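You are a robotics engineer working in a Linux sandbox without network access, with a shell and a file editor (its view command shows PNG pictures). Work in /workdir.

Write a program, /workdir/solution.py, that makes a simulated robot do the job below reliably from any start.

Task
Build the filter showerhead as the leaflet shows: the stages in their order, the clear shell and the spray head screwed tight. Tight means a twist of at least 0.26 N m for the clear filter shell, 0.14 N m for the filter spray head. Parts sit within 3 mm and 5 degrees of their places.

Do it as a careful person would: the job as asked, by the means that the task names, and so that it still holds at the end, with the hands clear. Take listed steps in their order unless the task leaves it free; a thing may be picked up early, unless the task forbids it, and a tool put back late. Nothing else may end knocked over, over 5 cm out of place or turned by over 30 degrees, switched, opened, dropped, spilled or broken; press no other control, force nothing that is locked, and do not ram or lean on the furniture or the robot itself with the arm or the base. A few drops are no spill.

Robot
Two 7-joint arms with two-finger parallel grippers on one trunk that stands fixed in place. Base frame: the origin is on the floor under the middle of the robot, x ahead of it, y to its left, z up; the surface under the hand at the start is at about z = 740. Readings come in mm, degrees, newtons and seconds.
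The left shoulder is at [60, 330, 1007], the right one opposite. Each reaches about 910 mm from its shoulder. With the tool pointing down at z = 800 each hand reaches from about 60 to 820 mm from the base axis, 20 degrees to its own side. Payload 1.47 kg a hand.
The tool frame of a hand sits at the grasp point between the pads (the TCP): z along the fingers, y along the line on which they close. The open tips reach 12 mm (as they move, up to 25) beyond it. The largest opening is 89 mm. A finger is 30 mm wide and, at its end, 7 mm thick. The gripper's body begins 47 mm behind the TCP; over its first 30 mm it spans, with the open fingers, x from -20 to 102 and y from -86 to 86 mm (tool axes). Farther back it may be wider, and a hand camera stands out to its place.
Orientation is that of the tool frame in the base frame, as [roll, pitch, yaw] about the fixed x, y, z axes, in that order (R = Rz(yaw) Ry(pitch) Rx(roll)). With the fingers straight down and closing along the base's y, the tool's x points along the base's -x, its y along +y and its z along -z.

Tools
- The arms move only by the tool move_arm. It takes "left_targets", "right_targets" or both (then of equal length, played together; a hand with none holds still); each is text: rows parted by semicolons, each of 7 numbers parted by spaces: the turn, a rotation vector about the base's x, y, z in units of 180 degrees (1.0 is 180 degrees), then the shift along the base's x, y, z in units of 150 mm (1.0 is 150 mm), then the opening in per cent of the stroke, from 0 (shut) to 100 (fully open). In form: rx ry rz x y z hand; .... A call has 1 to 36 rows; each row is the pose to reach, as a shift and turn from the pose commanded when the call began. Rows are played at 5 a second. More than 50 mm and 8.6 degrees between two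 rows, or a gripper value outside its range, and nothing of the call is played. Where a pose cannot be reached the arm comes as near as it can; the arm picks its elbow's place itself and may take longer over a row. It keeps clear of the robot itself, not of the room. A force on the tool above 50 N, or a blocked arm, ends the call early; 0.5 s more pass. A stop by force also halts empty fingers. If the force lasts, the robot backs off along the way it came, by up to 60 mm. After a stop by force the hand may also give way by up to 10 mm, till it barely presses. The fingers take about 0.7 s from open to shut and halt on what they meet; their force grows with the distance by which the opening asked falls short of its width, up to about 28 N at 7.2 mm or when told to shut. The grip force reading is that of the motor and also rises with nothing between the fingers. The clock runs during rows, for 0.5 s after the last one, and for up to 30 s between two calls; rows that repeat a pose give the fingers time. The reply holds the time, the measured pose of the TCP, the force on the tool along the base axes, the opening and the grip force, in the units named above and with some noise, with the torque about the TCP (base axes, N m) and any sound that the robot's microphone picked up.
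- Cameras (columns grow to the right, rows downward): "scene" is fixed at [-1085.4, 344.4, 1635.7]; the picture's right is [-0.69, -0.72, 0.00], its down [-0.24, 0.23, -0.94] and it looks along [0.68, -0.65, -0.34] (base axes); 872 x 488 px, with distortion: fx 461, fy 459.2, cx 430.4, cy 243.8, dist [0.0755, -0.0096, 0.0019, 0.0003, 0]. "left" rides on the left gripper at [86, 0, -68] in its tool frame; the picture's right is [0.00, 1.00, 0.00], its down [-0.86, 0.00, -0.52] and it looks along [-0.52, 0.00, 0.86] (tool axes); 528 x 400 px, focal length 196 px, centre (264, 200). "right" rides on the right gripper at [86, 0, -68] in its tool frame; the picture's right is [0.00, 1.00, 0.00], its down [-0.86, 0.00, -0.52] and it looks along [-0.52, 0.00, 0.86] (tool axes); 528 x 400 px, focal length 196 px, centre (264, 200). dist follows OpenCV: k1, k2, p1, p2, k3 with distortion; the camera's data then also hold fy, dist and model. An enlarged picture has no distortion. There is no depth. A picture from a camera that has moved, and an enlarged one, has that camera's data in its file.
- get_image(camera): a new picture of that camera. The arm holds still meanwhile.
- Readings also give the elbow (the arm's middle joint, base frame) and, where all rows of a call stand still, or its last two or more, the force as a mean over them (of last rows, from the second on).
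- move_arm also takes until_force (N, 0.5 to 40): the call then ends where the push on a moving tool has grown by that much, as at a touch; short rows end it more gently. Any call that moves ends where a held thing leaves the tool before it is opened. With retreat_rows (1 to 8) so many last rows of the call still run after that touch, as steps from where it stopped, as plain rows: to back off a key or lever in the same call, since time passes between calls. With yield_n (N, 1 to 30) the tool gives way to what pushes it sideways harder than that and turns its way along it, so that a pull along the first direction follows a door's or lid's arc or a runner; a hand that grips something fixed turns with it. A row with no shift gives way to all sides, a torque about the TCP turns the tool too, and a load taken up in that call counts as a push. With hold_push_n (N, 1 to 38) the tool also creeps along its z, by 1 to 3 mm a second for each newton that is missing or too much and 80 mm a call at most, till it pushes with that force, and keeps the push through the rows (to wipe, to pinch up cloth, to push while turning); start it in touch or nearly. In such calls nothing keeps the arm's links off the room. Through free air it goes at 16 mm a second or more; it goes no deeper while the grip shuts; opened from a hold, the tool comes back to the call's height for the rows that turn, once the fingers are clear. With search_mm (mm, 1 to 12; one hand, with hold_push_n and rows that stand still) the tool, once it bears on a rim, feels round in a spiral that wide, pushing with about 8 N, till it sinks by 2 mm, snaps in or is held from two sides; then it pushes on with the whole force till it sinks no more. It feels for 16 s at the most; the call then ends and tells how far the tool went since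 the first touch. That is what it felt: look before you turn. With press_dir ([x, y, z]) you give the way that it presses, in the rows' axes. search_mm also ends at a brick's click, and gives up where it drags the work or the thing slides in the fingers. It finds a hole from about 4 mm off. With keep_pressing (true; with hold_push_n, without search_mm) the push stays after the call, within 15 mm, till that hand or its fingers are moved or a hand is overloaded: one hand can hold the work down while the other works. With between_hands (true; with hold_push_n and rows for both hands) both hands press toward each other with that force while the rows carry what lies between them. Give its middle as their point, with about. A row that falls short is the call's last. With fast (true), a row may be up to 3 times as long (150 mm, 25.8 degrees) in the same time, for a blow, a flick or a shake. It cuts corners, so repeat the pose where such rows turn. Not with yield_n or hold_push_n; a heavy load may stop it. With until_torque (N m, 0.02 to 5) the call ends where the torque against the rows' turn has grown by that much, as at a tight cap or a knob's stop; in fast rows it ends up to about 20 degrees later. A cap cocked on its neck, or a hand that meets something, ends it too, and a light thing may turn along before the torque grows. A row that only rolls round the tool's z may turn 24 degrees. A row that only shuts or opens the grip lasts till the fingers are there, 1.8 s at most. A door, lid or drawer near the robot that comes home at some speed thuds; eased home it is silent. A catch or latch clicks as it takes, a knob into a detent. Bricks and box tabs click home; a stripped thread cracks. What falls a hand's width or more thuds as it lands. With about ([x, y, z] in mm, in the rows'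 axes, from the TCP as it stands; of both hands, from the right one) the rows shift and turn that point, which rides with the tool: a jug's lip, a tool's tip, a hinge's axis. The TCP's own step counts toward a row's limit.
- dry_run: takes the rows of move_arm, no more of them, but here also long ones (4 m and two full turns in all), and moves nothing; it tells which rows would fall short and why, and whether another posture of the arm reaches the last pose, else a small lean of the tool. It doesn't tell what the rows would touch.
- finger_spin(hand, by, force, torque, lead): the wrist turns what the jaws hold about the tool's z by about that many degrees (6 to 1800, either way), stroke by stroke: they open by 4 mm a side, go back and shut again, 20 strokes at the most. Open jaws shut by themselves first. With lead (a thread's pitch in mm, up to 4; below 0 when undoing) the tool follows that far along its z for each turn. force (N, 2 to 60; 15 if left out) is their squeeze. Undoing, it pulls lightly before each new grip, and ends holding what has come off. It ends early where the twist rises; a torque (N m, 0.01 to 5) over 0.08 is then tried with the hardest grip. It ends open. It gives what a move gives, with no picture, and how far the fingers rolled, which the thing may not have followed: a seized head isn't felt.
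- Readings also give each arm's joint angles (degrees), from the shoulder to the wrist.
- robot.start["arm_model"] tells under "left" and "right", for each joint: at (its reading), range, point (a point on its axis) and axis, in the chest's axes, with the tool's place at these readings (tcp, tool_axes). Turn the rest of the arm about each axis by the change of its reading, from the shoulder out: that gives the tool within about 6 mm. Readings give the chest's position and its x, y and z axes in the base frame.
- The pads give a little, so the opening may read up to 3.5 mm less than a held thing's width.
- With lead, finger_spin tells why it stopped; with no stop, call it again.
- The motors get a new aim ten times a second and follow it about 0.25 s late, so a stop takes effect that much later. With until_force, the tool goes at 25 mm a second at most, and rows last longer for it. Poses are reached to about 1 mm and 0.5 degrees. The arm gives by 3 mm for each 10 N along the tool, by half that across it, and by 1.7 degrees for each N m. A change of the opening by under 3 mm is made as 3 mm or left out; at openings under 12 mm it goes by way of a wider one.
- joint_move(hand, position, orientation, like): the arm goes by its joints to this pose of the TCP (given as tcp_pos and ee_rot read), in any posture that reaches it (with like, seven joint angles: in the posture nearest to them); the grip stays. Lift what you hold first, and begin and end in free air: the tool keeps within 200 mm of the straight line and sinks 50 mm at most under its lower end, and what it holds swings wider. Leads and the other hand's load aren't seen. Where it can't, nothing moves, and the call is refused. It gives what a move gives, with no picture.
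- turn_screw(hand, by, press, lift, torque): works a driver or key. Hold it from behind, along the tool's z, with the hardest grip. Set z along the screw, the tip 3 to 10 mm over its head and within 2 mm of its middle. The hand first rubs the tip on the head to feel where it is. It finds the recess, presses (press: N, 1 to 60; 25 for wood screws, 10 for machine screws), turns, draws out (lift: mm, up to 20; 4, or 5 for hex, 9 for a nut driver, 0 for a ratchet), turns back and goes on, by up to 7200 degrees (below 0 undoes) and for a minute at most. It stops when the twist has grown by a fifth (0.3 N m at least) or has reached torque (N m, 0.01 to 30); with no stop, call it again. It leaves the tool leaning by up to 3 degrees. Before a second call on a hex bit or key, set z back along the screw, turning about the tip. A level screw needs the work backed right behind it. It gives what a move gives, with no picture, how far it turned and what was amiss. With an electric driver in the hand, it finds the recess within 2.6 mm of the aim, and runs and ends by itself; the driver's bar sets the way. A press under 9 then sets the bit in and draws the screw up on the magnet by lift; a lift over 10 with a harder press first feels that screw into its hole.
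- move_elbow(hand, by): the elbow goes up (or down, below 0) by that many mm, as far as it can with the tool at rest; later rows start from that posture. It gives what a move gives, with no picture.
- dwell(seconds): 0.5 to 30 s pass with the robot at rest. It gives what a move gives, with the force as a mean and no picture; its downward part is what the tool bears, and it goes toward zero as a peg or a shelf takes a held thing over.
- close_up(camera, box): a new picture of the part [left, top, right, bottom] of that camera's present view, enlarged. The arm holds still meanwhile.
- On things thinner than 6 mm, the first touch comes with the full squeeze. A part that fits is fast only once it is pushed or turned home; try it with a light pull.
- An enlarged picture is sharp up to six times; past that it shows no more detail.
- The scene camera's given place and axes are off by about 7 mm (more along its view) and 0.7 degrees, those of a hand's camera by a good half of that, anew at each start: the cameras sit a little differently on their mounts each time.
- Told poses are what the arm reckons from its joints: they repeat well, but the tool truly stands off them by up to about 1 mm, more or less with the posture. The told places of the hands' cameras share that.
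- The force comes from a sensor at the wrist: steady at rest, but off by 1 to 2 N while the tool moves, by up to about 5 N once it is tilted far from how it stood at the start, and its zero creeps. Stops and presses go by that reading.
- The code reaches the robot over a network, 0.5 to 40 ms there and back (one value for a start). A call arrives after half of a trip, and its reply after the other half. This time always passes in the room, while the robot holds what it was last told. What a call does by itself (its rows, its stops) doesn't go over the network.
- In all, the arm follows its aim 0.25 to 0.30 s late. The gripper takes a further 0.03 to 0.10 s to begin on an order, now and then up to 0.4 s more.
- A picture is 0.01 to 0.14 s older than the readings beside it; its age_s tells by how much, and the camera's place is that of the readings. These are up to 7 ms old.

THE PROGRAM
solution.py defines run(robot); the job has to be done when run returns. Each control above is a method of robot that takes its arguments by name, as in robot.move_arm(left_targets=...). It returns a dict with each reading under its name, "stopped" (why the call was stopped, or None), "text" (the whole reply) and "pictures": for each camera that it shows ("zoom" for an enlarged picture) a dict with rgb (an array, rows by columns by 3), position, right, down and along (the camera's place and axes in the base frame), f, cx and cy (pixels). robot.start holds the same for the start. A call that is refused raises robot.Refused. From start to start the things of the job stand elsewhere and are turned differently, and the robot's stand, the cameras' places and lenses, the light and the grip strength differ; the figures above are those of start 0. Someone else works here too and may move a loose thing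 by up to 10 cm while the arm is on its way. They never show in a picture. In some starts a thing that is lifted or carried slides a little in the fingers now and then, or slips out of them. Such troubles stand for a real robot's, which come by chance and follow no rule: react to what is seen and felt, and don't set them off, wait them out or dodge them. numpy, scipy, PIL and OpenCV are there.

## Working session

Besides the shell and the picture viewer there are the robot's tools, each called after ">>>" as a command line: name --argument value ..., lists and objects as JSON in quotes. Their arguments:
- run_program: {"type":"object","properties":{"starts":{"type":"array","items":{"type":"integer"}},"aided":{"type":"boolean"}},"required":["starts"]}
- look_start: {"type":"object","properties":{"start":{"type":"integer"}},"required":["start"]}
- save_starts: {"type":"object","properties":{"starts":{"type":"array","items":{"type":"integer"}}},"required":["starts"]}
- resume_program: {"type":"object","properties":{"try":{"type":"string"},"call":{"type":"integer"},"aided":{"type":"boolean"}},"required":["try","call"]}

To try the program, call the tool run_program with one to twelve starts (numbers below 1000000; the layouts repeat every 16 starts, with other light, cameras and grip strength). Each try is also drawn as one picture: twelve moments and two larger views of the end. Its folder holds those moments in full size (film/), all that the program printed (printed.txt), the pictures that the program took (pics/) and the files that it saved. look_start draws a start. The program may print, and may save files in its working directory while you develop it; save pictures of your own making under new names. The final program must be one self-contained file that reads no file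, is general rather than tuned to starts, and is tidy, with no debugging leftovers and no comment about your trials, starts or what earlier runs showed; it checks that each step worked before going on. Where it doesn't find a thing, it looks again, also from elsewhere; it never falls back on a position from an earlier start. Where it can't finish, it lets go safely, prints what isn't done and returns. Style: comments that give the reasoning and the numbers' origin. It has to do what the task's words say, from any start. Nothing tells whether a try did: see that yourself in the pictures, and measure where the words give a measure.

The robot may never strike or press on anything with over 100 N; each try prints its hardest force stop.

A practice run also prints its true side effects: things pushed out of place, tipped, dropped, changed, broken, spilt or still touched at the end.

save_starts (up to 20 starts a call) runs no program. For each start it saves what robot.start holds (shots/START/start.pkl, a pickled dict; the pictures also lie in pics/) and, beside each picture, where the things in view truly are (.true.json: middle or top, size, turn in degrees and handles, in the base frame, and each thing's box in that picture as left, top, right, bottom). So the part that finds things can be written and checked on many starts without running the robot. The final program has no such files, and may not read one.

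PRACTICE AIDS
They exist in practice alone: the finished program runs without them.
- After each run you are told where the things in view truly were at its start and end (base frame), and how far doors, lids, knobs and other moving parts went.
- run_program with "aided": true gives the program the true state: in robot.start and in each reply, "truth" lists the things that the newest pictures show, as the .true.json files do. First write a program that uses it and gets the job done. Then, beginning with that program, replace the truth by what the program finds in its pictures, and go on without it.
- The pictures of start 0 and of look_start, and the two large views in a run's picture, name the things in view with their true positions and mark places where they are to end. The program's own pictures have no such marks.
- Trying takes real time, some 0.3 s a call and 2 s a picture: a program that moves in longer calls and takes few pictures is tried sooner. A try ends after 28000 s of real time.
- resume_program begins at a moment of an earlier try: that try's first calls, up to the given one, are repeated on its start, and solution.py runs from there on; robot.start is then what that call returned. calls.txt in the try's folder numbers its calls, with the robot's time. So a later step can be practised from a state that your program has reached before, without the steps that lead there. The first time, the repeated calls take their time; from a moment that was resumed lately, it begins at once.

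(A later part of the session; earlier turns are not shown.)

```bash
cd /workdir; grep -E 'DRAG|drag' runs/085_start*/log.txt | cut -c1-220 | head -80; cat dev/x9.py
```

```text
runs/085_start612/log.txt:#79 DRAG shell right 6 winding 90 slant 0 [-77.86 -18.39  -0.  ]
runs/085_start612/log.txt:#80       follow<travel<drag<_dragtest r t121.6/127 p[ 654.1 -199.4  897.2] w90 tilt0 F[0.2 0.2 0.5] T[-0.04  0.01  0.  ] op0.0 g21.7 q[  7  30   7  87  -4  62 -75]
runs/085_start612/log.txt:#82       follow<settle<drag<_dragtest r t123.1/130 p[ 654.6 -200.6  887.6] w90 tilt0 F[-0.2  0.1  0.1] T[-0.02 -0.03  0.  ] op0.0 g22.0 q[  7  31   7  88  -4  61 -75]
runs/085_start612/log.txt:#83       settle<drag<_dragtest r t124.4/131 p[ 654.5 -200.6  887.8] w90 tilt0 F[0.1 0.  0.3] T[-0.01  0.01  0.  ] op0.0 g21.7 q[  7  31   7  88  -4  61 -75]
runs/085_start612/log.txt:#84       settle<drag<_dragtest r t125.8/132 p[ 654.5 -199.7  887.3] w90 tilt0 F[ 0.  -0.2  0.3] T[0.02 0.   0.  ] op0.0 g22.0 q[  7  31   7  88  -4  61 -75]
runs/085_start612/log.txt:#85       settle<drag<_dragtest r t127.1/132 p[ 654.7 -200.7  887.3] w90 tilt0 F[ 0.  -0.1  0.1] T[0.01 0.   0.  ] op0.0 g21.9 q[  7  31   7  88  -4  61 -75]
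runs/085_start612/log.txt:#86       shift<lower<drag<_dragtest r t130.2/135 p[ 654.3 -200.8  828.8] w90 tilt0 F[ 0.  -0.3  0.2] T[ 0.04 -0.01  0.  ] op0.0 g21.8 q[  7  35   7  92  -5  54 -74]
runs/085_start612/log.txt:#87       shift<lower<drag<_dragtest r t132.3/139 p[ 654.6 -199.7  827.5] w90 tilt0 F[-0.4  0.   1.1] T[ 0.   -0.05  0.01] op0.0 g22.2 q[  7  35   7  92  -5  53 -74] stopped in row 8 (right hand
runs/085_start612/log.txt:#88       shift<lower<drag<_dragtest r t134.0/143 p[ 654.7 -198.7  827.6] w90 tilt0 F[-0.2  0.   0.9] T[ 0.01 -0.05  0.  ] op0.0 g21.5 q[  7  35   7  92  -5  53 -74] stopped in row 6 (right hand
runs/085_start612/log.txt:#89       shift<drag<_dragtest r t140.1/155 p[ 576.4 -218.3  805.3] w90 tilt0 F[-0.5 -0.2 -0.1] T[ 0.03 -0.07  0.01] op0.0 g21.9 q[  5  24   8 114  -5  42 -74]
runs/085_start612/log.txt:#90       shift<drag<_dragtest r t141.7/157 p[ 577.3 -218.4  825.3] w90 tilt0 F[-0.1 -0.2  0.1] T[ 0.02 -0.02 -0.01] op0.0 g21.9 q[  5  22   8 114  -4  45 -74]
runs/085_start612/log.txt:#97 DRAGTEST shell by [-77. -19.  -1.] error [78.  13.3  0.2] turn 1
runs/085_start612/log.txt:#104 DRAG carbon stage right 26 winding 120 slant 0 [-40.   -69.28   0.  ]
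runs/085_start612/log.txt:#105       follow<travel<drag<_dragtest r t161.6/186 p[527.2 -49.5 856.2] w120 tilt0 F[-0.2  0.1  0. ] T[-0.01 -0.05  0.  ] op30.8 g0.1 q[ 13  22  20 108 -10  51 -22]
runs/085_start612/log.txt:#107       follow<settle<drag<_dragtest r t162.6/187 p[528.1 -51.8 847.3] w120 tilt0 F[-0.4 -0.1  0.1] T[ 0.01 -0.06  0.01] op30.8 g0.0 q[ 13  23  19 108 -10  50 -22]
runs/085_start612/log.txt:#108       settle<drag<_dragtest r t163.9/188 p[527.  -51.8 846.4] w120 tilt0 F[0.  0.  0.1] T[0. 0. 0.] op30.8 g0.0 q[ 13  23  19 108 -10  50 -22]
runs/085_start612/log.txt:#109       settle<drag<_dragtest r t165.3/189 p[527.9 -51.8 846.6] w120 tilt0 F[-0.1 -0.2  0.2] T[ 0.02 -0.03  0.  ] op30.8 g0.0 q[ 13  24  19 108 -10  50 -22]
runs/085_start612/log.txt:#110       settle<drag<_dragtest r t166.6/190 p[527.6 -51.5 846.4] w120 tilt0 F[-0.1 -0.3  0.2] T[ 0.03 -0.02  0.  ] op30.8 g0.1 q[ 13  24  19 108 -10  50 -22]
runs/085_start612/log.txt:#111       shift<lower<drag<_dragtest r t169.8/192 p[527.6 -50.9 788.3] w120 tilt0 F[0.  0.  0.1] T[ 0.   -0.01  0.  ] op30.8 g0.1 q[ 15  30  18 110 -13  43 -20]
runs/085_start612/log.txt:#112       shift<lower<drag<_dragtest r t171.4/195 p[527.8 -50.6 786.8] w120 tilt0 F[-0.6 -0.4  1.9] T[ 0.04 -0.01  0.01] op30.8 g0.2 q[ 15  30  18 110 -13  43 -20] stopped in row 6 (right hand)
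runs/085_start612/log.txt:#113       shift<lower<drag<_dragtest r t173.1/200 p[527.7 -50.8 786.7] w120 tilt0 F[0.1 0.1 0.4] T[-0.01 -0.02  0.  ] op30.8 g0.0 q[ 14  30  18 110 -13  42 -21] stopped in row 6 (right hand): t
runs/085_start612/log.txt:#114       shift<drag<_dragtest r t179.2/214 p[ 490.5 -117.3  772.7] w120 tilt0 F[2.1 5.  6. ] T[ 0.12  0.09 -0.12] op31.2 g0.4 q[  8  21  18 126 -11  33 -26]
runs/085_start612/log.txt:#115       shift<drag<_dragtest r t180.8/217 p[ 487.9 -120.6  788.3] w120 tilt0 F[-0.1 -0.2 -0.1] T[ 0.02 -0.02  0.  ] op30.8 g0.1 q[  8  19  18 127 -10  36 -27]
runs/085_start612/log.txt:#123 DRAGTEST carbon stage by [-40. -70.   0.] error [40.  68.5 -0.2] turn 0
runs/085_start612/log.txt:#128 DRAG cotton stage right 1 winding 90 slant 0 [-80.   0.   0.]
runs/085_start612/log.txt:#129       follow<travel<drag<_dragtest r t197.7/234 p[ 694.6 -383.4  847. ] w90 tilt0 F[-0.2  0.1 -0.1] T[-0.03 -0.04 -0.01] op30.8 g0.0 q[ -3  39  -2  81   2  60 -96]
runs/085_start612/log.txt:#131       follow<settle<drag<_dragtest r t198.8/235 p[ 696.5 -384.6  839.6] w90 tilt0 F[-0.2 -0.2  0. ] T[ 0.03 -0.03  0.01] op30.8 g0.3 q[ -4  40  -2  81   2  59 -96]
runs/085_start612/log.txt:#132       settle<drag<_dragtest r t200.1/237 p[ 694.9 -383.9  838.3] w90 tilt0 F[-0.1 -0.3  0.3] T[ 0.03 -0.02  0.  ] op30.8 g0.1 q[ -3  40  -2  82   2  58 -96]
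runs/085_start612/log.txt:#133       settle<drag<_dragtest r t201.4/238 p[ 695.2 -383.9  838.3] w90 tilt0 F[-0.4 -0.2  0.3] T[ 0.02 -0.06  0.01] op30.8 g0.1 q[ -3  40  -2  81   2  59 -96]
runs/085_start612/log.txt:#134       shift<lower<drag<_dragtest r t204.6/240 p[ 695.4 -384.2  780.7] w90 tilt0 F[-0.3 -0.2  0.1] T[ 0.03 -0.05  0.  ] op30.8 g0.1 q[ -4  45  -2  83   2  52 -96]
runs/085_start612/log.txt:#135       shift<lower<drag<_dragtest r t207.0/244 p[ 696.3 -384.6  778.7] w90 tilt0 F[-0.1 -0.3  0.7] T[0.04 0.   0.  ] op30.8 g0.2 q[ -4  45  -1  83   2  52 -96] stopped in row 9 (right hand):
runs/085_start612/log.txt:#136       shift<lower<drag<_dragtest r t208.9/247 p[ 697.3 -384.5  778.6] w90 tilt0 F[-0.3 -0.2  0.9] T[ 0.01 -0.02  0.  ] op30.8 g0.1 q[ -4  46  -1  82   2  52 -96] stopped in row 7 (right han
runs/085_start612/log.txt:#137       shift<drag<_dragtest r t215.1/257 p[ 620.  -384.8  778.4] w90 tilt1 F[ 1.3 -0.5  5.1] T[ 0.03 -0.08  0.  ] op31.2 g0.1 q[ -5  32  -1 106   1  41 -96]
runs/085_start612/log.txt:#138       shift<drag<_dragtest r t216.7/259 p[ 617.  -384.4  794.8] w90 tilt0 F[ 0.  -0.2  0. ] T[ 0.03 -0.01  0.  ] op30.8 g0.1 q[ -5  30  -1 107   1  44 -96]
runs/085_start612/log.txt:#146 DRAGTEST cotton stage by [-79.  -1.   1.] error [ 1.6  0.7 -0.5] turn 0
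runs/085_start612/log.txt:#153 DRAG restrictor right 6 winding 90 slant 0 [-80.   0.   0.]
runs/085_start612/log.txt:#154       follow<travel<drag<_dragtest r t233.5/283 p[ 430.3 -200.4  859.6] w90 tilt0 F[-0.2 -0.1 -0.1] T[ 0.02 -0.04  0.  ] op0.0 g21.8 q[ -4  -6  24 142   3  43 -73]
runs/085_start612/log.txt:#156       follow<settle<drag<_dragtest r t234.5/284 p[ 431.3 -201.8  849.8] w90 tilt0 F[-0.3 -0.3  0.2] T[ 0.04 -0.04  0.01] op0.0 g22.1 q[ -4  -4  23 143   3  41 -73]
runs/085_start612/log.txt:#157       settle<drag<_dragtest r t235.9/286 p[ 431.1 -201.8  850.2] w90 tilt0 F[-0.1 -0.1  0.3] T[ 0.01 -0.02  0.01] op0.0 g21.8 q[ -4  -4  23 143   3  41 -73]
runs/085_start612/log.txt:#158       settle<drag<_dragtest r t237.2/287 p[ 430.8 -201.5  849.6] w90 tilt0 F[ 0.  -0.1  0.2] T[ 0.01 -0.01  0.01] op0.0 g21.6 q[ -4  -4  23 143   3  41 -73]
runs/085_start612/log.txt:#159       shift<lower<drag<_dragtest r t240.4/290 p[ 430.6 -201.5  791.9] w90 tilt0 F[ 0.  -0.1  0.3] T[ 0.01 -0.01  0.01] op0.0 g22.0 q[ -4   5  23 145  -4  30 -68]
runs/085_start612/log.txt:#160       shift<lower<drag<_dragtest r t241.7/292 p[ 430.6 -201.2  790.1] w90 tilt0 F[-0.1 -0.1  0.3] T[ 0.01 -0.02  0.01] op0.0 g22.0 q[ -4   5  23 145  -4  30 -68] stopped in row 4 (right han
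runs/085_start612/log.txt:#161       shift<lower<drag<_dragtest r t242.9/296 p[ 430.6 -201.1  790.1] w90 tilt0 F[-1.3 -0.5  3. ] T[ 0.02 -0.01  0.01] op0.0 g21.8 q[ -4   5  23 145  -4  30 -68] stopped in row 4 (right han
runs/085_start612/log.txt:#162       shift<drag<_dragtest r t249.1/305 p[ 350.4 -201.   743.7] w90 tilt0 F[-0.2  0.   0. ] T[ 0.   -0.04  0.01] op0.0 g21.6 q[ -1   4  24 160  -5  17 -62]
runs/085_start612/log.txt:#163       shift<drag<_dragtest r t250.6/307 p[ 350.4 -201.2  763.7] w90 tilt0 F[-0.1  0.   0.2] T[ 0.   -0.03  0.  ] op0.0 g21.8 q[ -1  -2  26 160   2  22 -67]
runs/085_start612/log.txt:#172 DRAGTEST restrictor by [-79.  -0.   0.] error [53.8 21.9 -6.4] turn 89
runs/085_start612/log.txt:#179 DRAG spray head right 10 winding 105 slant 0 [ 40.   -69.28   0.  ]
runs/085_start612/log.txt:#180       follow<travel<drag<_dragtest r t270.8/334 p[671.8 -83.3 905.9] w105 tilt0 F[-0.2 -0.1  0. ] T[ 0.01 -0.03  0.01] op44.0 g0.0 q[ 20  42   3  67  -2  71 -52]
runs/085_start612/log.txt:#182       follow<settle<drag<_dragtest r t272.7/337 p[673.  -84.8 896.1] w105 tilt0 F[-0.3  0.   0.1] T[-0.01 -0.05  0.01] op44.0 g0.0 q[ 20  43   3  67  -2  70 -52]
runs/085_start612/log.txt:#183       settle<drag<_dragtest r t274.0/338 p[672.8 -84.9 896.7] w105 tilt0 F[-0.3  0.1  0.1] T[-0.02 -0.05  0.01] op44.0 g0.0 q[ 20  43   3  67  -2  70 -52]
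runs/085_start612/log.txt:#184       settle<drag<_dragtest r t275.4/339 p[672.1 -83.8 896.7] w105 tilt0 F[-0.3  0.   0.1] T[-0.01 -0.06  0.01] op44.0 g0.0 q[ 20  43   3  67  -2  70 -52]
runs/085_start612/log.txt:#185       settle<drag<_dragtest r t276.7/340 p[672.4 -85.  895.7] w105 tilt0 F[-0.1 -0.3  0. ] T[ 0.03 -0.02  0.01] op44.0 g0.1 q[ 20  43   3  68  -2  70 -52]
runs/085_start612/log.txt:#186       settle<drag<_dragtest r t278.1/341 p[672.6 -84.8 896.9] w105 tilt0 F[-0.1 -0.1  0.1] T[ 0.02 -0.02  0.01] op44.0 g0.0 q[ 20  43   3  67  -2  70 -52]
runs/085_start612/log.txt:#187       shift<lower<drag<_dragtest r t281.2/343 p[672.2 -84.6 838.1] w105 tilt0 F[-0.1 -0.3  0. ] T[ 0.04 -0.03  0.01] op44.0 g0.0 q[ 20  45   3  72  -2  63 -52]
runs/085_start612/log.txt:#188       shift<lower<drag<_dragtest r t283.2/347 p[672.9 -84.2 836.5] w105 tilt0 F[-0.2 -0.4  0.5] T[ 0.   -0.06  0.  ] op44.0 g0.2 q[ 20  46   3  72  -2  63 -52] stopped in row 7 (right hand)
runs/085_start612/log.txt:#189       shift<lower<drag<_dragtest r t284.9/352 p[672.8 -84.  836.5] w105 tilt0 F[-0.2 -0.4  0.4] T[-0.01 -0.05  0.  ] op44.0 g0.6 q[ 20  46   3  72  -2  63 -52] stopped in row 6 (right hand)
runs/085_start612/log.txt:#190       shift<drag<_dragtest r t291.1/366 p[ 712.  -154.   831.6] w105 tilt0 F[-0.2 -0.2 -0.2] T[ 0.02 -0.04  0.01] op44.0 g0.0 q[ 14  50   3  65  -2  65 -59]
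runs/085_start612/log.txt:#191       shift<drag<_dragtest r t292.6/368 p[ 712.5 -153.9  852. ] w105 tilt0 F[-0.2 -0.4  0. ] T[ 0.06 -0.04  0.02] op44.0 g0.1 q[ 14  49   3  64  -2  68 -59]
runs/085_start612/log.txt:#217 DRAGTEST spray head by [ 40. -70.   0.] error [ -5.7  13.7 -27.8] turn 75
runs/085_start613/log.txt:#71 DRAGTEST shell none
runs/085_start613/log.txt:#76 DRAG carbon stage right 7 winding 90 slant 0 [ 20.71 -77.27   0.  ]
runs/085_start613/log.txt:#77       follow<travel<drag<_dragtest r t107.1/112 p[ 425.5 -169.6  856. ] w90 tilt0 F[ 0.  -0.1  0.3] T[ 0.01  0.   -0.01] op30.7 g0.1 q[ 12  -4  12 141   1  43 -68]
runs/085_start613/log.txt:#79       follow<settle<drag<_dragtest r t108.2/113 p[ 427.  -170.4  846.6] w90 tilt0 F[-0.2  0.1  0.2] T[-0.01 -0.03 -0.02] op30.7 g0.1 q[ 12  -2  12 141   1  41 -67]
runs/085_start613/log.txt:#80       settle<drag<_dragtest r t109.5/114 p[ 426.9 -170.3  846.4] w90 tilt0 F[-0.1  0.   0.2] T[ 0.   -0.01  0.  ] op30.7 g0.1 q[ 12  -2  12 141   1  41 -67]
runs/085_start613/log.txt:#81       settle<drag<_dragtest r t110.9/115 p[ 426.9 -170.4  847.1] w90 tilt0 F[-0.3  0.2 -0.1] T[-0.03 -0.02  0.01] op30.7 g0.0 q[ 12  -2  12 141   1  41 -67]
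runs/085_start613/log.txt:#82       settle<drag<_dragtest r t112.2/116 p[ 425.5 -170.4  847. ] w90 tilt0 F[0. 0. 0.] T[0.   0.01 0.  ] op30.7 g0.1 q[ 12  -2  12 142   1  41 -67]
runs/085_start613/log.txt:#83       settle<drag<_dragtest r t113.6/117 p[ 426.  -170.3  846.7] w90 tilt0 F[-0.2  0.2  0. ] T[-0.02 -0.02 -0.01] op30.7 g0.0 q[ 12  -2  12 141   1  41 -67]
runs/085_start613/log.txt:#84       shift<lower<drag<_dragtest r t116.7/119 p[ 426.3 -170.2  787.7] w90 tilt0 F[-0.1  0.4  0.1] T[-0.06  0.    0.  ] op30.7 g0.1 q[ 12   7  11 144  -2  30 -65]
runs/085_start613/log.txt:#85       shift<lower<drag<_dragtest r t118.4/123 p[ 426.8 -170.1  787.2] w90 tilt0 F[-0.4  0.1  0.9] T[-0.02 -0.02  0.  ] op30.7 g0.1 q[ 12   7  11 143  -2  30 -65] stopped in row 6 (right hand
runs/085_start613/log.txt:#86       shift<drag<_dragtest r t124.6/135 p[ 447.8 -244.7  773.2] w90 tilt0 F[-2.4  5.9  6.9] T[-0.01  0.07 -0.07] op31.4 g1.6 q[  5   9   7 144  -2  27 -76]
runs/085_start613/log.txt:#87       shift<drag<_dragtest r t126.1/138 p[ 447.1 -247.7  790.6] w90 tilt0 F[-0.2  0.1  0.3] T[ 0.   -0.03 -0.01] op30.7 g0.0 q[  5   5   7 144  -1  30 -77]
runs/085_start613/log.txt:#92 DRAGTEST carbon stage by [ 21. -78.  -0.] error [-20.   75.9  -0. ] turn 0
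runs/085_start613/log.txt:#97 DRAG cotton stage right 5 winding 90 slant 0 [ -0. -80.   0.]
runs/085_start613/log.txt:#98       follow<travel<drag<_dragtest r t141.2/155 p[ 438.2 -394.7  847.3] w90 tilt0 F[-0.5  0.1 -0.2] T[-0.01 -0.05  0.  ] op30.7 g0.0 q[ -5  -5  -5 145  -1  40 -99]
runs/085_start613/log.txt:#100       follow<settle<drag<_dragtest r t142.2/157 p[ 438.1 -396.5  839.4] w90 tilt0 F[-0.4  0.   0.2] T[ 0.   -0.05  0.  ] op30.7 g0.1 q[ -5  -4  -5 145  -1  39 -99]
runs/085_start613/log.txt:#101       settle<drag<_dragtest r t143.6/158 p[ 438.5 -396.5  838.9] w90 tilt0 F[-0.5  0.2  0.2] T[-0.04 -0.06 -0.01] op30.7 g0.0 q[ -5  -4  -5 145  -1  39 -99]
runs/085_start613/log.txt:#102       settle<drag<_dragtest r t144.9/159 p[ 438.1 -395.7  838.8] w90 tilt0 F[-0.3  0.2 -0.1] T[-0.03 -0.04 -0.01] op30.7 g0.1 q[ -5  -4  -5 145  -1  39 -99]
runs/085_start613/log.txt:#103       shift<lower<drag<_dragtest r t148.1/161 p[ 437.9 -395.2  780.8] w90 tilt0 F[-0.3 -0.1  0.1] T[ 0.01 -0.02 -0.01] op30.7 g0.0 q[  -5    5   -5  147    1   28 -100]
runs/085_start613/log.txt:#104       shift<lower<drag<_dragtest r t149.9/164 p[ 439.  -395.2  779. ] w90 tilt0 F[-0.4 -0.1  0.3] T[ 0.02 -0.04  0.01] op30.7 g0.1 q[  -5    6   -5  147    1   28 -100] stopped in row 7 (ri
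runs/085_start613/log.txt:#105       shift<lower<drag<_dragtest r t151.4/166 p[ 438.7 -395.6  779. ] w90 tilt0 F[-0.5 -0.2  0.5] T[ 0.   -0.05  0.01] op30.7 g0.0 q[  -5    6   -5  147    1   28 -100] stopped in row 4 (ri


def _dragtest(s):
    s.prepare(); t = s.table
    for name in ('shell', 'carbon stage', 'cotton stage', 'restrictor', 'spray head'):
        p = next(p for p in s.parts if p.name == name)
        try:
            s.seek(p); was = t.loose[p]
            if not s.drag(p): log('DRAGTEST', name, 'none'); continue
            want = t.loose.pop(p); s.seek(p); now = t.loose[p]
            log('DRAGTEST', name, 'by', (want.foot - was.foot).round(), 'error', (now.at(p.waist) - want.at(p.waist)).round(1), 'turn', round(angle(now.axis, want.axis)))
        except Failure as e:
            log('DRAGTEST', name, e)
    raise SystemError
Job.build = _dragtest
```

```bash
cd /workdir; wc -l dev/src/*; cat dev/src/60_job.py
```

```text
   159 dev/src/10_head.py
   429 dev/src/20_view.py
   272 dev/src/30_arm.py
   102 dev/src/35_parts.py
   224 dev/src/40_table.py
   197 dev/src/50_plan.py
   330 dev/src/55_bench.py
   358 dev/src/60_job.py
    76 dev/src/90_dev.py
  2147 total
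# ------------------------------------------------------------------- the job

TOUCH = 6  # N: well over the 2 N by which the force reading errs while the tool moves
SEATED = 2  # mm over its seat up to which a part counts as in its place; the task allows 3
PATIENCE = 40  # steps for one part, counting a failed one thrice; it takes three to five when all goes well


class Job(Bench):
    """The steps of the assembly."""

    def __init__(self, robot):
        super().__init__(robot)
        self.flat = None  # where a flat of the held base's foot faces, in the tool frame
        self.source = None  # where the held part can be laid down, in the board's frame

    def build(self):
        self.prepare()
        table, effort, troubles, begun = self.table, collections.Counter(), 0, set()
        cramped = [part for part in table.loose if self.cramped(part)]
        while len(table.built) < len(self.parts):
            part = self.parts[len(table.built)]
            effort[part] += 3 if troubles else 1
            if effort[part] > PATIENCE:
                raise Failure(f"the {part.name} can't be put in its place")
            try:
                if troubles == 1 and self.holding() is part and not self.arm.askew:
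                    self.survey([])  # the board or a neighbour may have been moved
                elif troubles:
                    self.let_go()
                if effort[part] == 1:
                    for arm in self.arms:
                        arm.missed.clear()
                if part not in begun and effort[part] < PATIENCE / 3:
                    # The work grows tall, so what lies too near to it is moved away while the hand can get at it.
                    cramped = [other for other in cramped if other not in table.built and not self.make_room(other)]
                    begun.add(part)
                self.advance(part)
                troubles = 0
            except Failure as trouble:
                print(f"Trouble with the {(self.arm.part or part).name}: {trouble}.")
                troubles += 1

    def advance(self, part):
        """Does the next thing that the part needs. It counts as built only once a look shows it seated."""
        table = self.table
        if self.holding():
            return self.insert(part)
        if part in table.loose:
            return self.fetch(part)
        pose = self.seen_on_stack(part)
        if pose and self.seated(part, pose):
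            table.built.append(part)
            print(f"The {part.name} is in its place.")
        elif pose and part.thread:
            height = pose.foot[2] - table.seat(part).foot[2]
            self.take_from_above(part, height)
            self.screw(part, height)
        elif pose and part.shape in (SEAL, SCREEN, STAGE):
            self.press(part, pose)
        else:
            self.look_round(part, (pose or table.seat(part).shifted(UP * 10)).at(part.shape.height / 2))
            self.seek(part)
            del table.built[-1:]  # its fall may have knocked the part before it off, so that one is checked again

    def cramped(self, part):
        """Whether a loose part will be hard to take once the parts before it are built."""
        cost = plan_transfer(self.table.supposing(self.parts[:self.parts.index(part)], {}), self.arms, part).cost
        log('LATER', part.name, round(cost, 0))  #DEV
        return cost >= (CRAMPED if part.tilts[0] else np.inf)  # a lying part needs room to spare, since it may roll

    def make_room(self, part):
        """Tells whether the part is out of the cramp."""
        self.seek(part)
        return not self.cramped(part) or self.move(part)

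    def seated(self, part, pose):
        """A part that has been felt home gets the benefit of the millimetre and degree by which a look may err.
        One that merely drops into place needn't have been felt, if it shows clearly."""
        felt = part in self.table.fast
        return (pose.foot[2] - self.table.seat(part).foot[2] < SEATED + felt and angle(pose.axis, UP) < 4 + felt
                and (felt or pose.quality > SURE + 0.15 and not part.thread and part.shape is not SEAL))

    def fetch(self, part):
        """Takes a loose part for putting it in; or else moves it, or what is in the way, so that it can be taken."""
        self.seek(part)
        plan = plan_transfer(self.table, self.arms, part)
        if plan.cost < np.inf:
            self.pick(part, plan)
        elif not (self.move(part) or self.drag(part) or any(map(self.move, in_the_way(self.table, self.arms, part)))):
            raise Failure("there is no room to take it")

    def move(self, part):
        """Lays a loose part down in a better place or attitude. Tells whether there was one."""
        move = plan_move(self.table, self.arms, part, self.parts[:self.parts.index(part)])
        if move:
            log('MOVE', part.name, move[1])  #DEV
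            self.pick(part, move[0])
            self.source = self.table.board.local(move[1])
            self.let_go()
        return bool(move)

    def drag(self, part):
        """Slides a loose part out of a cramp, under a light push of the fingertips. Tells whether there was a way."""
        drag = plan_drag(self.table, self.arms, part)
        if drag:
            (plan, by), noted = drag, self.table.loose[part]
            arm = self.use(plan.arm)
            log('DRAG', part.name, arm.side, round(plan.cost), 'winding', round(arm.winding(plan.hand)), 'slant', round(slant(plan.hand)), by)  #DEV
            arm.gap = plan.gap
            self.travel(arm, plan.hand.shifted(UP * HOVER))
            pose = self.inspect(part)[0]
            hand = plan.hand.shifted(pose.at(part.waist) - noted.at(part.waist))
            arm.settle(hand.shifted(UP * (HOVER - 10)))
            if arm.lower(hand.origin[2] + 2, TOUCH) > 2:
                raise Failure("the hand met something on its way down")
            if arm.lower(hand.origin[2] - 5, TOUCH, step=1) < 2:
                raise Failure("it is no longer under the fingers")
            arm.shift(by, step=3, rest=1, hold_push_n=TOUCH, press_dir=[0, 0, -1])
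            arm.shift(UP * 20, step=4)
            self.table.loose[part] = pose.shifted(by)
        return bool(drag)

    def pick(self, part, plan):
        arm, table = self.use(plan.arm), self.table
        log('PLAN', part.name, arm.side, round(plan.cost), 'hold', plan.hold, 'winding', round(arm.winding(plan.hand)), 'gap', plan.gap)  #DEV
        arm.gap = plan.gap
        self.travel(arm, plan.hand.shifted(UP * HOVER))
        pose, view = self.inspect(part)
        hand, relief = aligned(plan.hand, plan.hold, pose), Relief(table, [part] + table.under(part))
        if relief.headroom(hand.world(arm.cloud()), 2) < -1 or arm.strain(hand) == np.inf:
            raise Failure("it doesn't lie as it seemed to")
        if part.shape is BASE:
            self.flat = find_flat(view, pose) @ hand.axes
        arm.settle(hand.shifted(UP * (HOVER - 10)))
        if arm.lower(hand.origin[2], TOUCH) > 2:
            raise Failure("the hand met something on its way down")
        view = arm.look_at(part.shape, pose).among(table.things(part))
        if view.unhidden(part.shape.cloud(pose)).mean() > 0.7:
            pose = fit(part.shape, [view], pose, (2, 2, 0.3), 0.3)
            log('THERE', pose.foot - table.loose[part].foot, pose, versus(part, pose))  #DEV
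            if pose.quality < 0.8 * SURE:
                raise Failure("it is no longer between the fingers")
            if part.shape is RESTRICTOR and wrong_way_round(view, pose):
                table.loose[part] = pose.reversed(part.shape.height)
                raise Failure("it lies the other way round")
        arm.grip(0)
        held = arm.hand.local(pose)
        arm.part, arm.hold = part, held.shifted(LEFT * (plan.hold.foot - held.foot))  # the fingers centre it
        self.source, arm.askew = table.board.local(table.loose.pop(part)), False
        table.fast.discard(part)
        if self.holding():
            arm.shift(UP * 20, step=5)
        if not self.holding():
            raise Failure("the fingers don't hold it")

    def holding(self):
        """The part that the fingers still hold, if any. The opening may read up to 3.5 mm less than its width."""
        part = self.arm.part
        return part if part and max(part.width - 4.2, part.width / 2) < self.arm.opening < part.width + 2 else None

    def insert(self, part):
        """Carries the held part over the work and lowers it into its place, or onto the start of its thread."""
        arm, table = self.use(self.arm), self.table
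        spins = SPINS
        if part.shape is BASE:
            spins = self.misturn(next(hands(arm.hold, table.seat(part)))) + np.arange(0, 360, 60)
        plan = plan_placing(arm, part, arm.hold, table.seat(part), Relief(table, table.built), part.fall, spins)
        if plan.cost == np.inf:
            raise Failure("there is no room to put it in")
        fall = round(plan.hand.world(arm.hold).foot[2] - table.seat(part).foot[2], 1)
        rest, mouth = part.thread.length if part.thread else fall, table.top() - table.seat(part).foot[2]
        log('PLACING', part.name, round(plan.cost), 'winding', round(arm.winding(plan.hand)), 'fall', round(fall, 1))  #DEV
        self.locate_stack(plan.hand.shifted(UP * (mouth + 20 + part.slide - fall)))

        def hand_at(height):
            hand = aligned(plan.hand, arm.hold, table.seat(part).shifted(UP * height))
            return hand.turned(UP * self.misturn(hand), table.seat(part).foot) if part.shape is BASE else hand

        if part.shape is SEAL:  # it passes the tube with room to spare, but has to meet the boss exactly
            mouth = max(rest, BASE_BOSS.height - part.seat)
        self.travel(arm, hand_at(mouth + 20 + part.slide))
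        flat = self.flat
        for attempt in range(12):
            view = self.check_hold()
            if abs(hand_at(fall).origin[2] - plan.hand.origin[2]) > 3.5:
                return  # it has slid by more than the plan has to spare, so the next step plans anew
            if part.shape is BASE:  # it may have spun in the grip, but between the fingers its holes show less well
                self.flat = find_flat(view, arm.hand.world(arm.hold)) @ arm.hand.axes if attempt % 3 else flat
            drift = table.drift(view, {part: arm.hand.world(arm.hold)}) if part.shape is SEAL else None
            if drift is not None:
                table.board = table.board.shifted(drift * [1, 1, 0])
            # From the third attempt on, the aims spread round the first like a sunflower's seeds, up to 1.4 mm.
            aside = level(137.5 * attempt) * 0.45 * np.sqrt(max(attempt - 1, 0))
            arm.settle(hand_at(mouth + 3).shifted(aside))
            beyond = 0 if fall else 2  # where the hand has room, it feels for the seat
            short = arm.lower(hand_at(rest - beyond).origin[2], TOUCH, step=3) - beyond
            log('LOWERED', part.name, 'short', round(short, 1), versus(part, arm.hand.world(arm.hold)))  #DEV
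            if short <= 2.5:
                break
            arm.shift(UP * (hand_at(mouth + 10).origin[2] - arm.hand.origin[2]), step=8)
        else:
            raise Failure("it doesn't go in")
        if not rest:
            table.fast.add(part)
        if part.thread and angle(arm.hold.axis, -UP) < 5:
            self.screw(part, part.thread.length)
        else:
            self.release()

    def misturn(self, hand):
        """By how much the hand has to turn for the flats of the base's foot to face the socket's."""
        return wrap(bearing(self.table.board.axes[:, 0]) + 30 - bearing(hand.axes @ self.flat), 60)

    def release(self):
        """Opens the fingers a little and lifts them off the part."""
        arm = self.arm
        top = arm.hand.world(arm.part.shape.cloud(arm.hold))[:, 2].max()
        arm.grip(arm.part.width + RELEASE)
        arm.part = None
        arm.shift(UP * (top + 5 - arm.hand.world(arm.cloud())[:, 2].min()), step=8)

    def press(self, part, pose):
        """Walks a part down with the fingertips, from two sides in turn and in small steps, so that it can't cock."""
        table = self.table
        table.board = table.board.shifted((pose.foot - table.seat(part).foot) * [1, 1, 0])
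        seat, (_, arm, _, sides, gap) = table.seat(part), plan_pressing(table, self.by_turn(), part, pose)
        log('PRESS', arm.side, [round(arm.winding(hand)) for hand in sides])  #DEV
        left, steps, firm = pose.foot[2] - seat.foot[2], [4.5, 4.5], 0
        relief, points = Relief(table, table.built), hand_cloud(round(gap + RELEASE)) + AHEAD * 2
        needed = max(-relief.headroom(sides[0].turned(UP * spin, seat.foot).world(points), 8) for spin in SPINS)
        over = UP * (6 + max(12, left, needed))  # this high, the hand can swing round the tube
        self.use(arm).gap = gap
        if part.shape is SEAL and left > 11.3:  # it may lie off centre, with one side on the boss's top (14 mm)
            self.centre_seal(sides[1], over)
        else:
            self.travel(arm, sides[0].shifted(over))
        for push, side in enumerate([0, 1] * 7):
            hand, other, step = sides[side], left, steps[side]
            arm.gap = gap + 0.4 * max(push - 1, 0) * (left > 9)  # if it doesn't budge, a pad may stand on the boss
            by = arm.sign * (arm.winding(hand) - arm.winding(arm.hand))
            arm.follow([arm.hand.turned(UP * t, seat.foot) for t in np.linspace(0, by, int(abs(by) / 7) + 2)[1:]])
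            arm.settle(hand.shifted(over))
            aim, force = other - step if other > 4 else -14, min(4 * step, 36)
            left = arm.lower(hand.origin[2] + max(aim, 10.5 - step), force, step=2) + max(aim, 10.5 - step)
            if left < 8.5:  # past the boss's edge (10 mm) the pads close in, so that they can't slide off the seal
                arm.grip(gap - 3.2)
                left = arm.lower(hand.origin[2] + aim, force, step=2) + aim
            steps[side] += 1.5 * (left > max(other - 1.5, SEATED))  # the arm gives by 3 mm for each 10 N more
            log('PUSHED', side, 'aim', round(aim, 1), 'left', round(left, 1), np.round(hand.local(arm.hand.origin), 1), arm.opening)  #DEV
            arm.grip(gap + RELEASE)
            arm.shift(hand.origin + over - arm.hand.origin, step=10)
            firm = firm + 1 if aim == -14 and left < SEATED else 0
            if firm == 2:
                table.fast.add(part)
                return
        raise Failure("it doesn't go home")

    def centre_seal(self, hand, over):
        """Pushes the seal's low side in with the pads' edges. hand: the one for pressing that side;
        4.4 mm behind it, the pads just meet a centred seal."""
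        arm, back = self.arm, hand.axes[:, 0]
        self.travel(arm, hand.shifted(over + back * 14))
        arm.settle(hand.shifted(over + back * 14))
        arm.lower(hand.origin[2] + 5, TOUCH, step=3)
        arm.shift(back * (4.4 - 14), step=1.5, rest=1, until_force=TOUCH)
        arm.shift(back * 4)
        arm.shift(over - UP * 5, step=10)
        arm.settle(hand.shifted(over), 1)

    def take_from_above(self, part, height):
        """Grips a part that stands on its thread, with the tool's z along its axis."""
        table, hold = self.table, part.holds[0]
        table.loose[part] = table.seat(part).shifted(UP * height)
        try:
            plan = cheapest(plan_grips(table, self.arms, part, [hold], 0))
            if plan.cost == np.inf:
                raise Failure("there is no room to turn it")
            arm = self.use(plan.arm)
            arm.gap = plan.gap
            self.travel(arm, plan.hand.shifted(UP * HOVER))
            pose = fit(part.shape, [arm.look_at(part.shape, table.loose[part])], table.loose[part], (1, 1, 1), 0.3)
            log('ABOVE', pose.foot - table.loose[part].foot, pose, versus(part, pose))  #DEV
        finally:
            del table.loose[part]
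        hand = aligned(plan.hand, hold, Pose(pose.at(part.shape.height / 2) - UP * part.shape.height / 2))
        arm.settle(hand.shifted(UP * (HOVER - 10)))
        if arm.lower(hand.origin[2], TOUCH) > 2:
            raise Failure("the hand met something on its way down")
        arm.part, arm.hold = part, hold

    def screw(self, part, height):
        """Turns the part clockwise, stroke by stroke over the wrist's range, and tightens it."""
        arm, thread = self.arm, part.thread
        begin, end = (295, 45) if arm.side == "left" else (-5, 245)  # 55 degrees remain for tightening
        zero, met = arm.torque[2], False
        try:
            while not met:
                if height < -3 or arm.force[2] > 20:
                    raise Failure("its thread doesn't take")
                if arm.gap or arm.sign * (arm.winding(arm.hand) - end) < 8:
                    arm.grip(part.width + 12)
                    start = Frame(arm.hand.origin, tool(arm.sign * begin))
                    arm.roll(arm.sign * (arm.winding(arm.hand) - begin), 22)
                    arm.settle(start, 0.6)
                    zero = arm.torque[2]
                    arm.grip(0)
                # A stop takes effect late, so the last millimetre of the thread is turned slowly.
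                before, free = arm.winding(arm.hand), (height - 1) / thread.lead * 360
                by, step = (min(free, abs(before - end)), 12) if free > 10 else (min(140, abs(before - end)), 4)
                met = arm.roll(by, step, thread.lead, until_torque=thread.tight / 2 + 0.01 * step)
                height -= abs(arm.winding(arm.hand) - before) / 360 * thread.lead
            # Then a degree at a time, reading the twist at rest. The aim lies well over what the task asks,
            # since the reading errs by some 0.03 N m.
            twists = []
            while max(twists, default=0) < 1.8 * thread.tight and len(twists) < 45:
                arm.play([(-UP, 0 * UP)] * 3)
                twists.append(arm.torque[2] - zero)
            log('SCREWED', part.name, 'left', round(height, 2), 'zero', zero, np.array(twists), versus(part, self.table.seat(part)))  #DEV
        finally:
            self.release()
        if max(twists) < thread.tight + 0.06:
            raise Failure("it doesn't get tight")
        print(f"The {part.name} is tightened with {max(twists):.2f} N m.")
        self.table.fast.add(part)

    def let_go(self):
        """Leaves the hand empty; what it still holds is laid down gently."""
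        arm, part = self.arm, self.arm.part
        if self.holding():
            pose, relief = self.table.board.world(self.source), Relief(self.table)
            hand = plan_placing(arm, part, arm.hold, pose, relief, part.drop + 4).hand
            if hand is None:
                raise Failure(f"there is no room to lay the {part.name} down")
            over = np.clip(15 - relief.headroom(hand.world(arm.cloud()), 2), 20, 100)
            self.travel(arm, hand.shifted(UP * (over + 5)))
            arm.settle(hand.shifted(UP * over))
            arm.lower(hand.origin[2], TOUCH, step=3)
            self.release()
            self.table.loose[part] = pose
        elif part:
            arm.grip(part.width + 2 * RELEASE)
            arm.part = None
            arm.shift(UP * HOVER, step=10)


def run(robot):
    job = Job(robot)
    try:
        job.build()
        print("The showerhead is built.")
    except Failure as trouble:
        undone = [part.name for part in job.parts if part not in job.table.built] or ["all parts"]
        print(f"Stopped: {trouble}. Not in place: {', '.join(undone)}.")
    try:
        job.let_go()
        job.withdraw()
    except Failure as trouble:
        print(f"The hands may not be clear: {trouble}.")
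```

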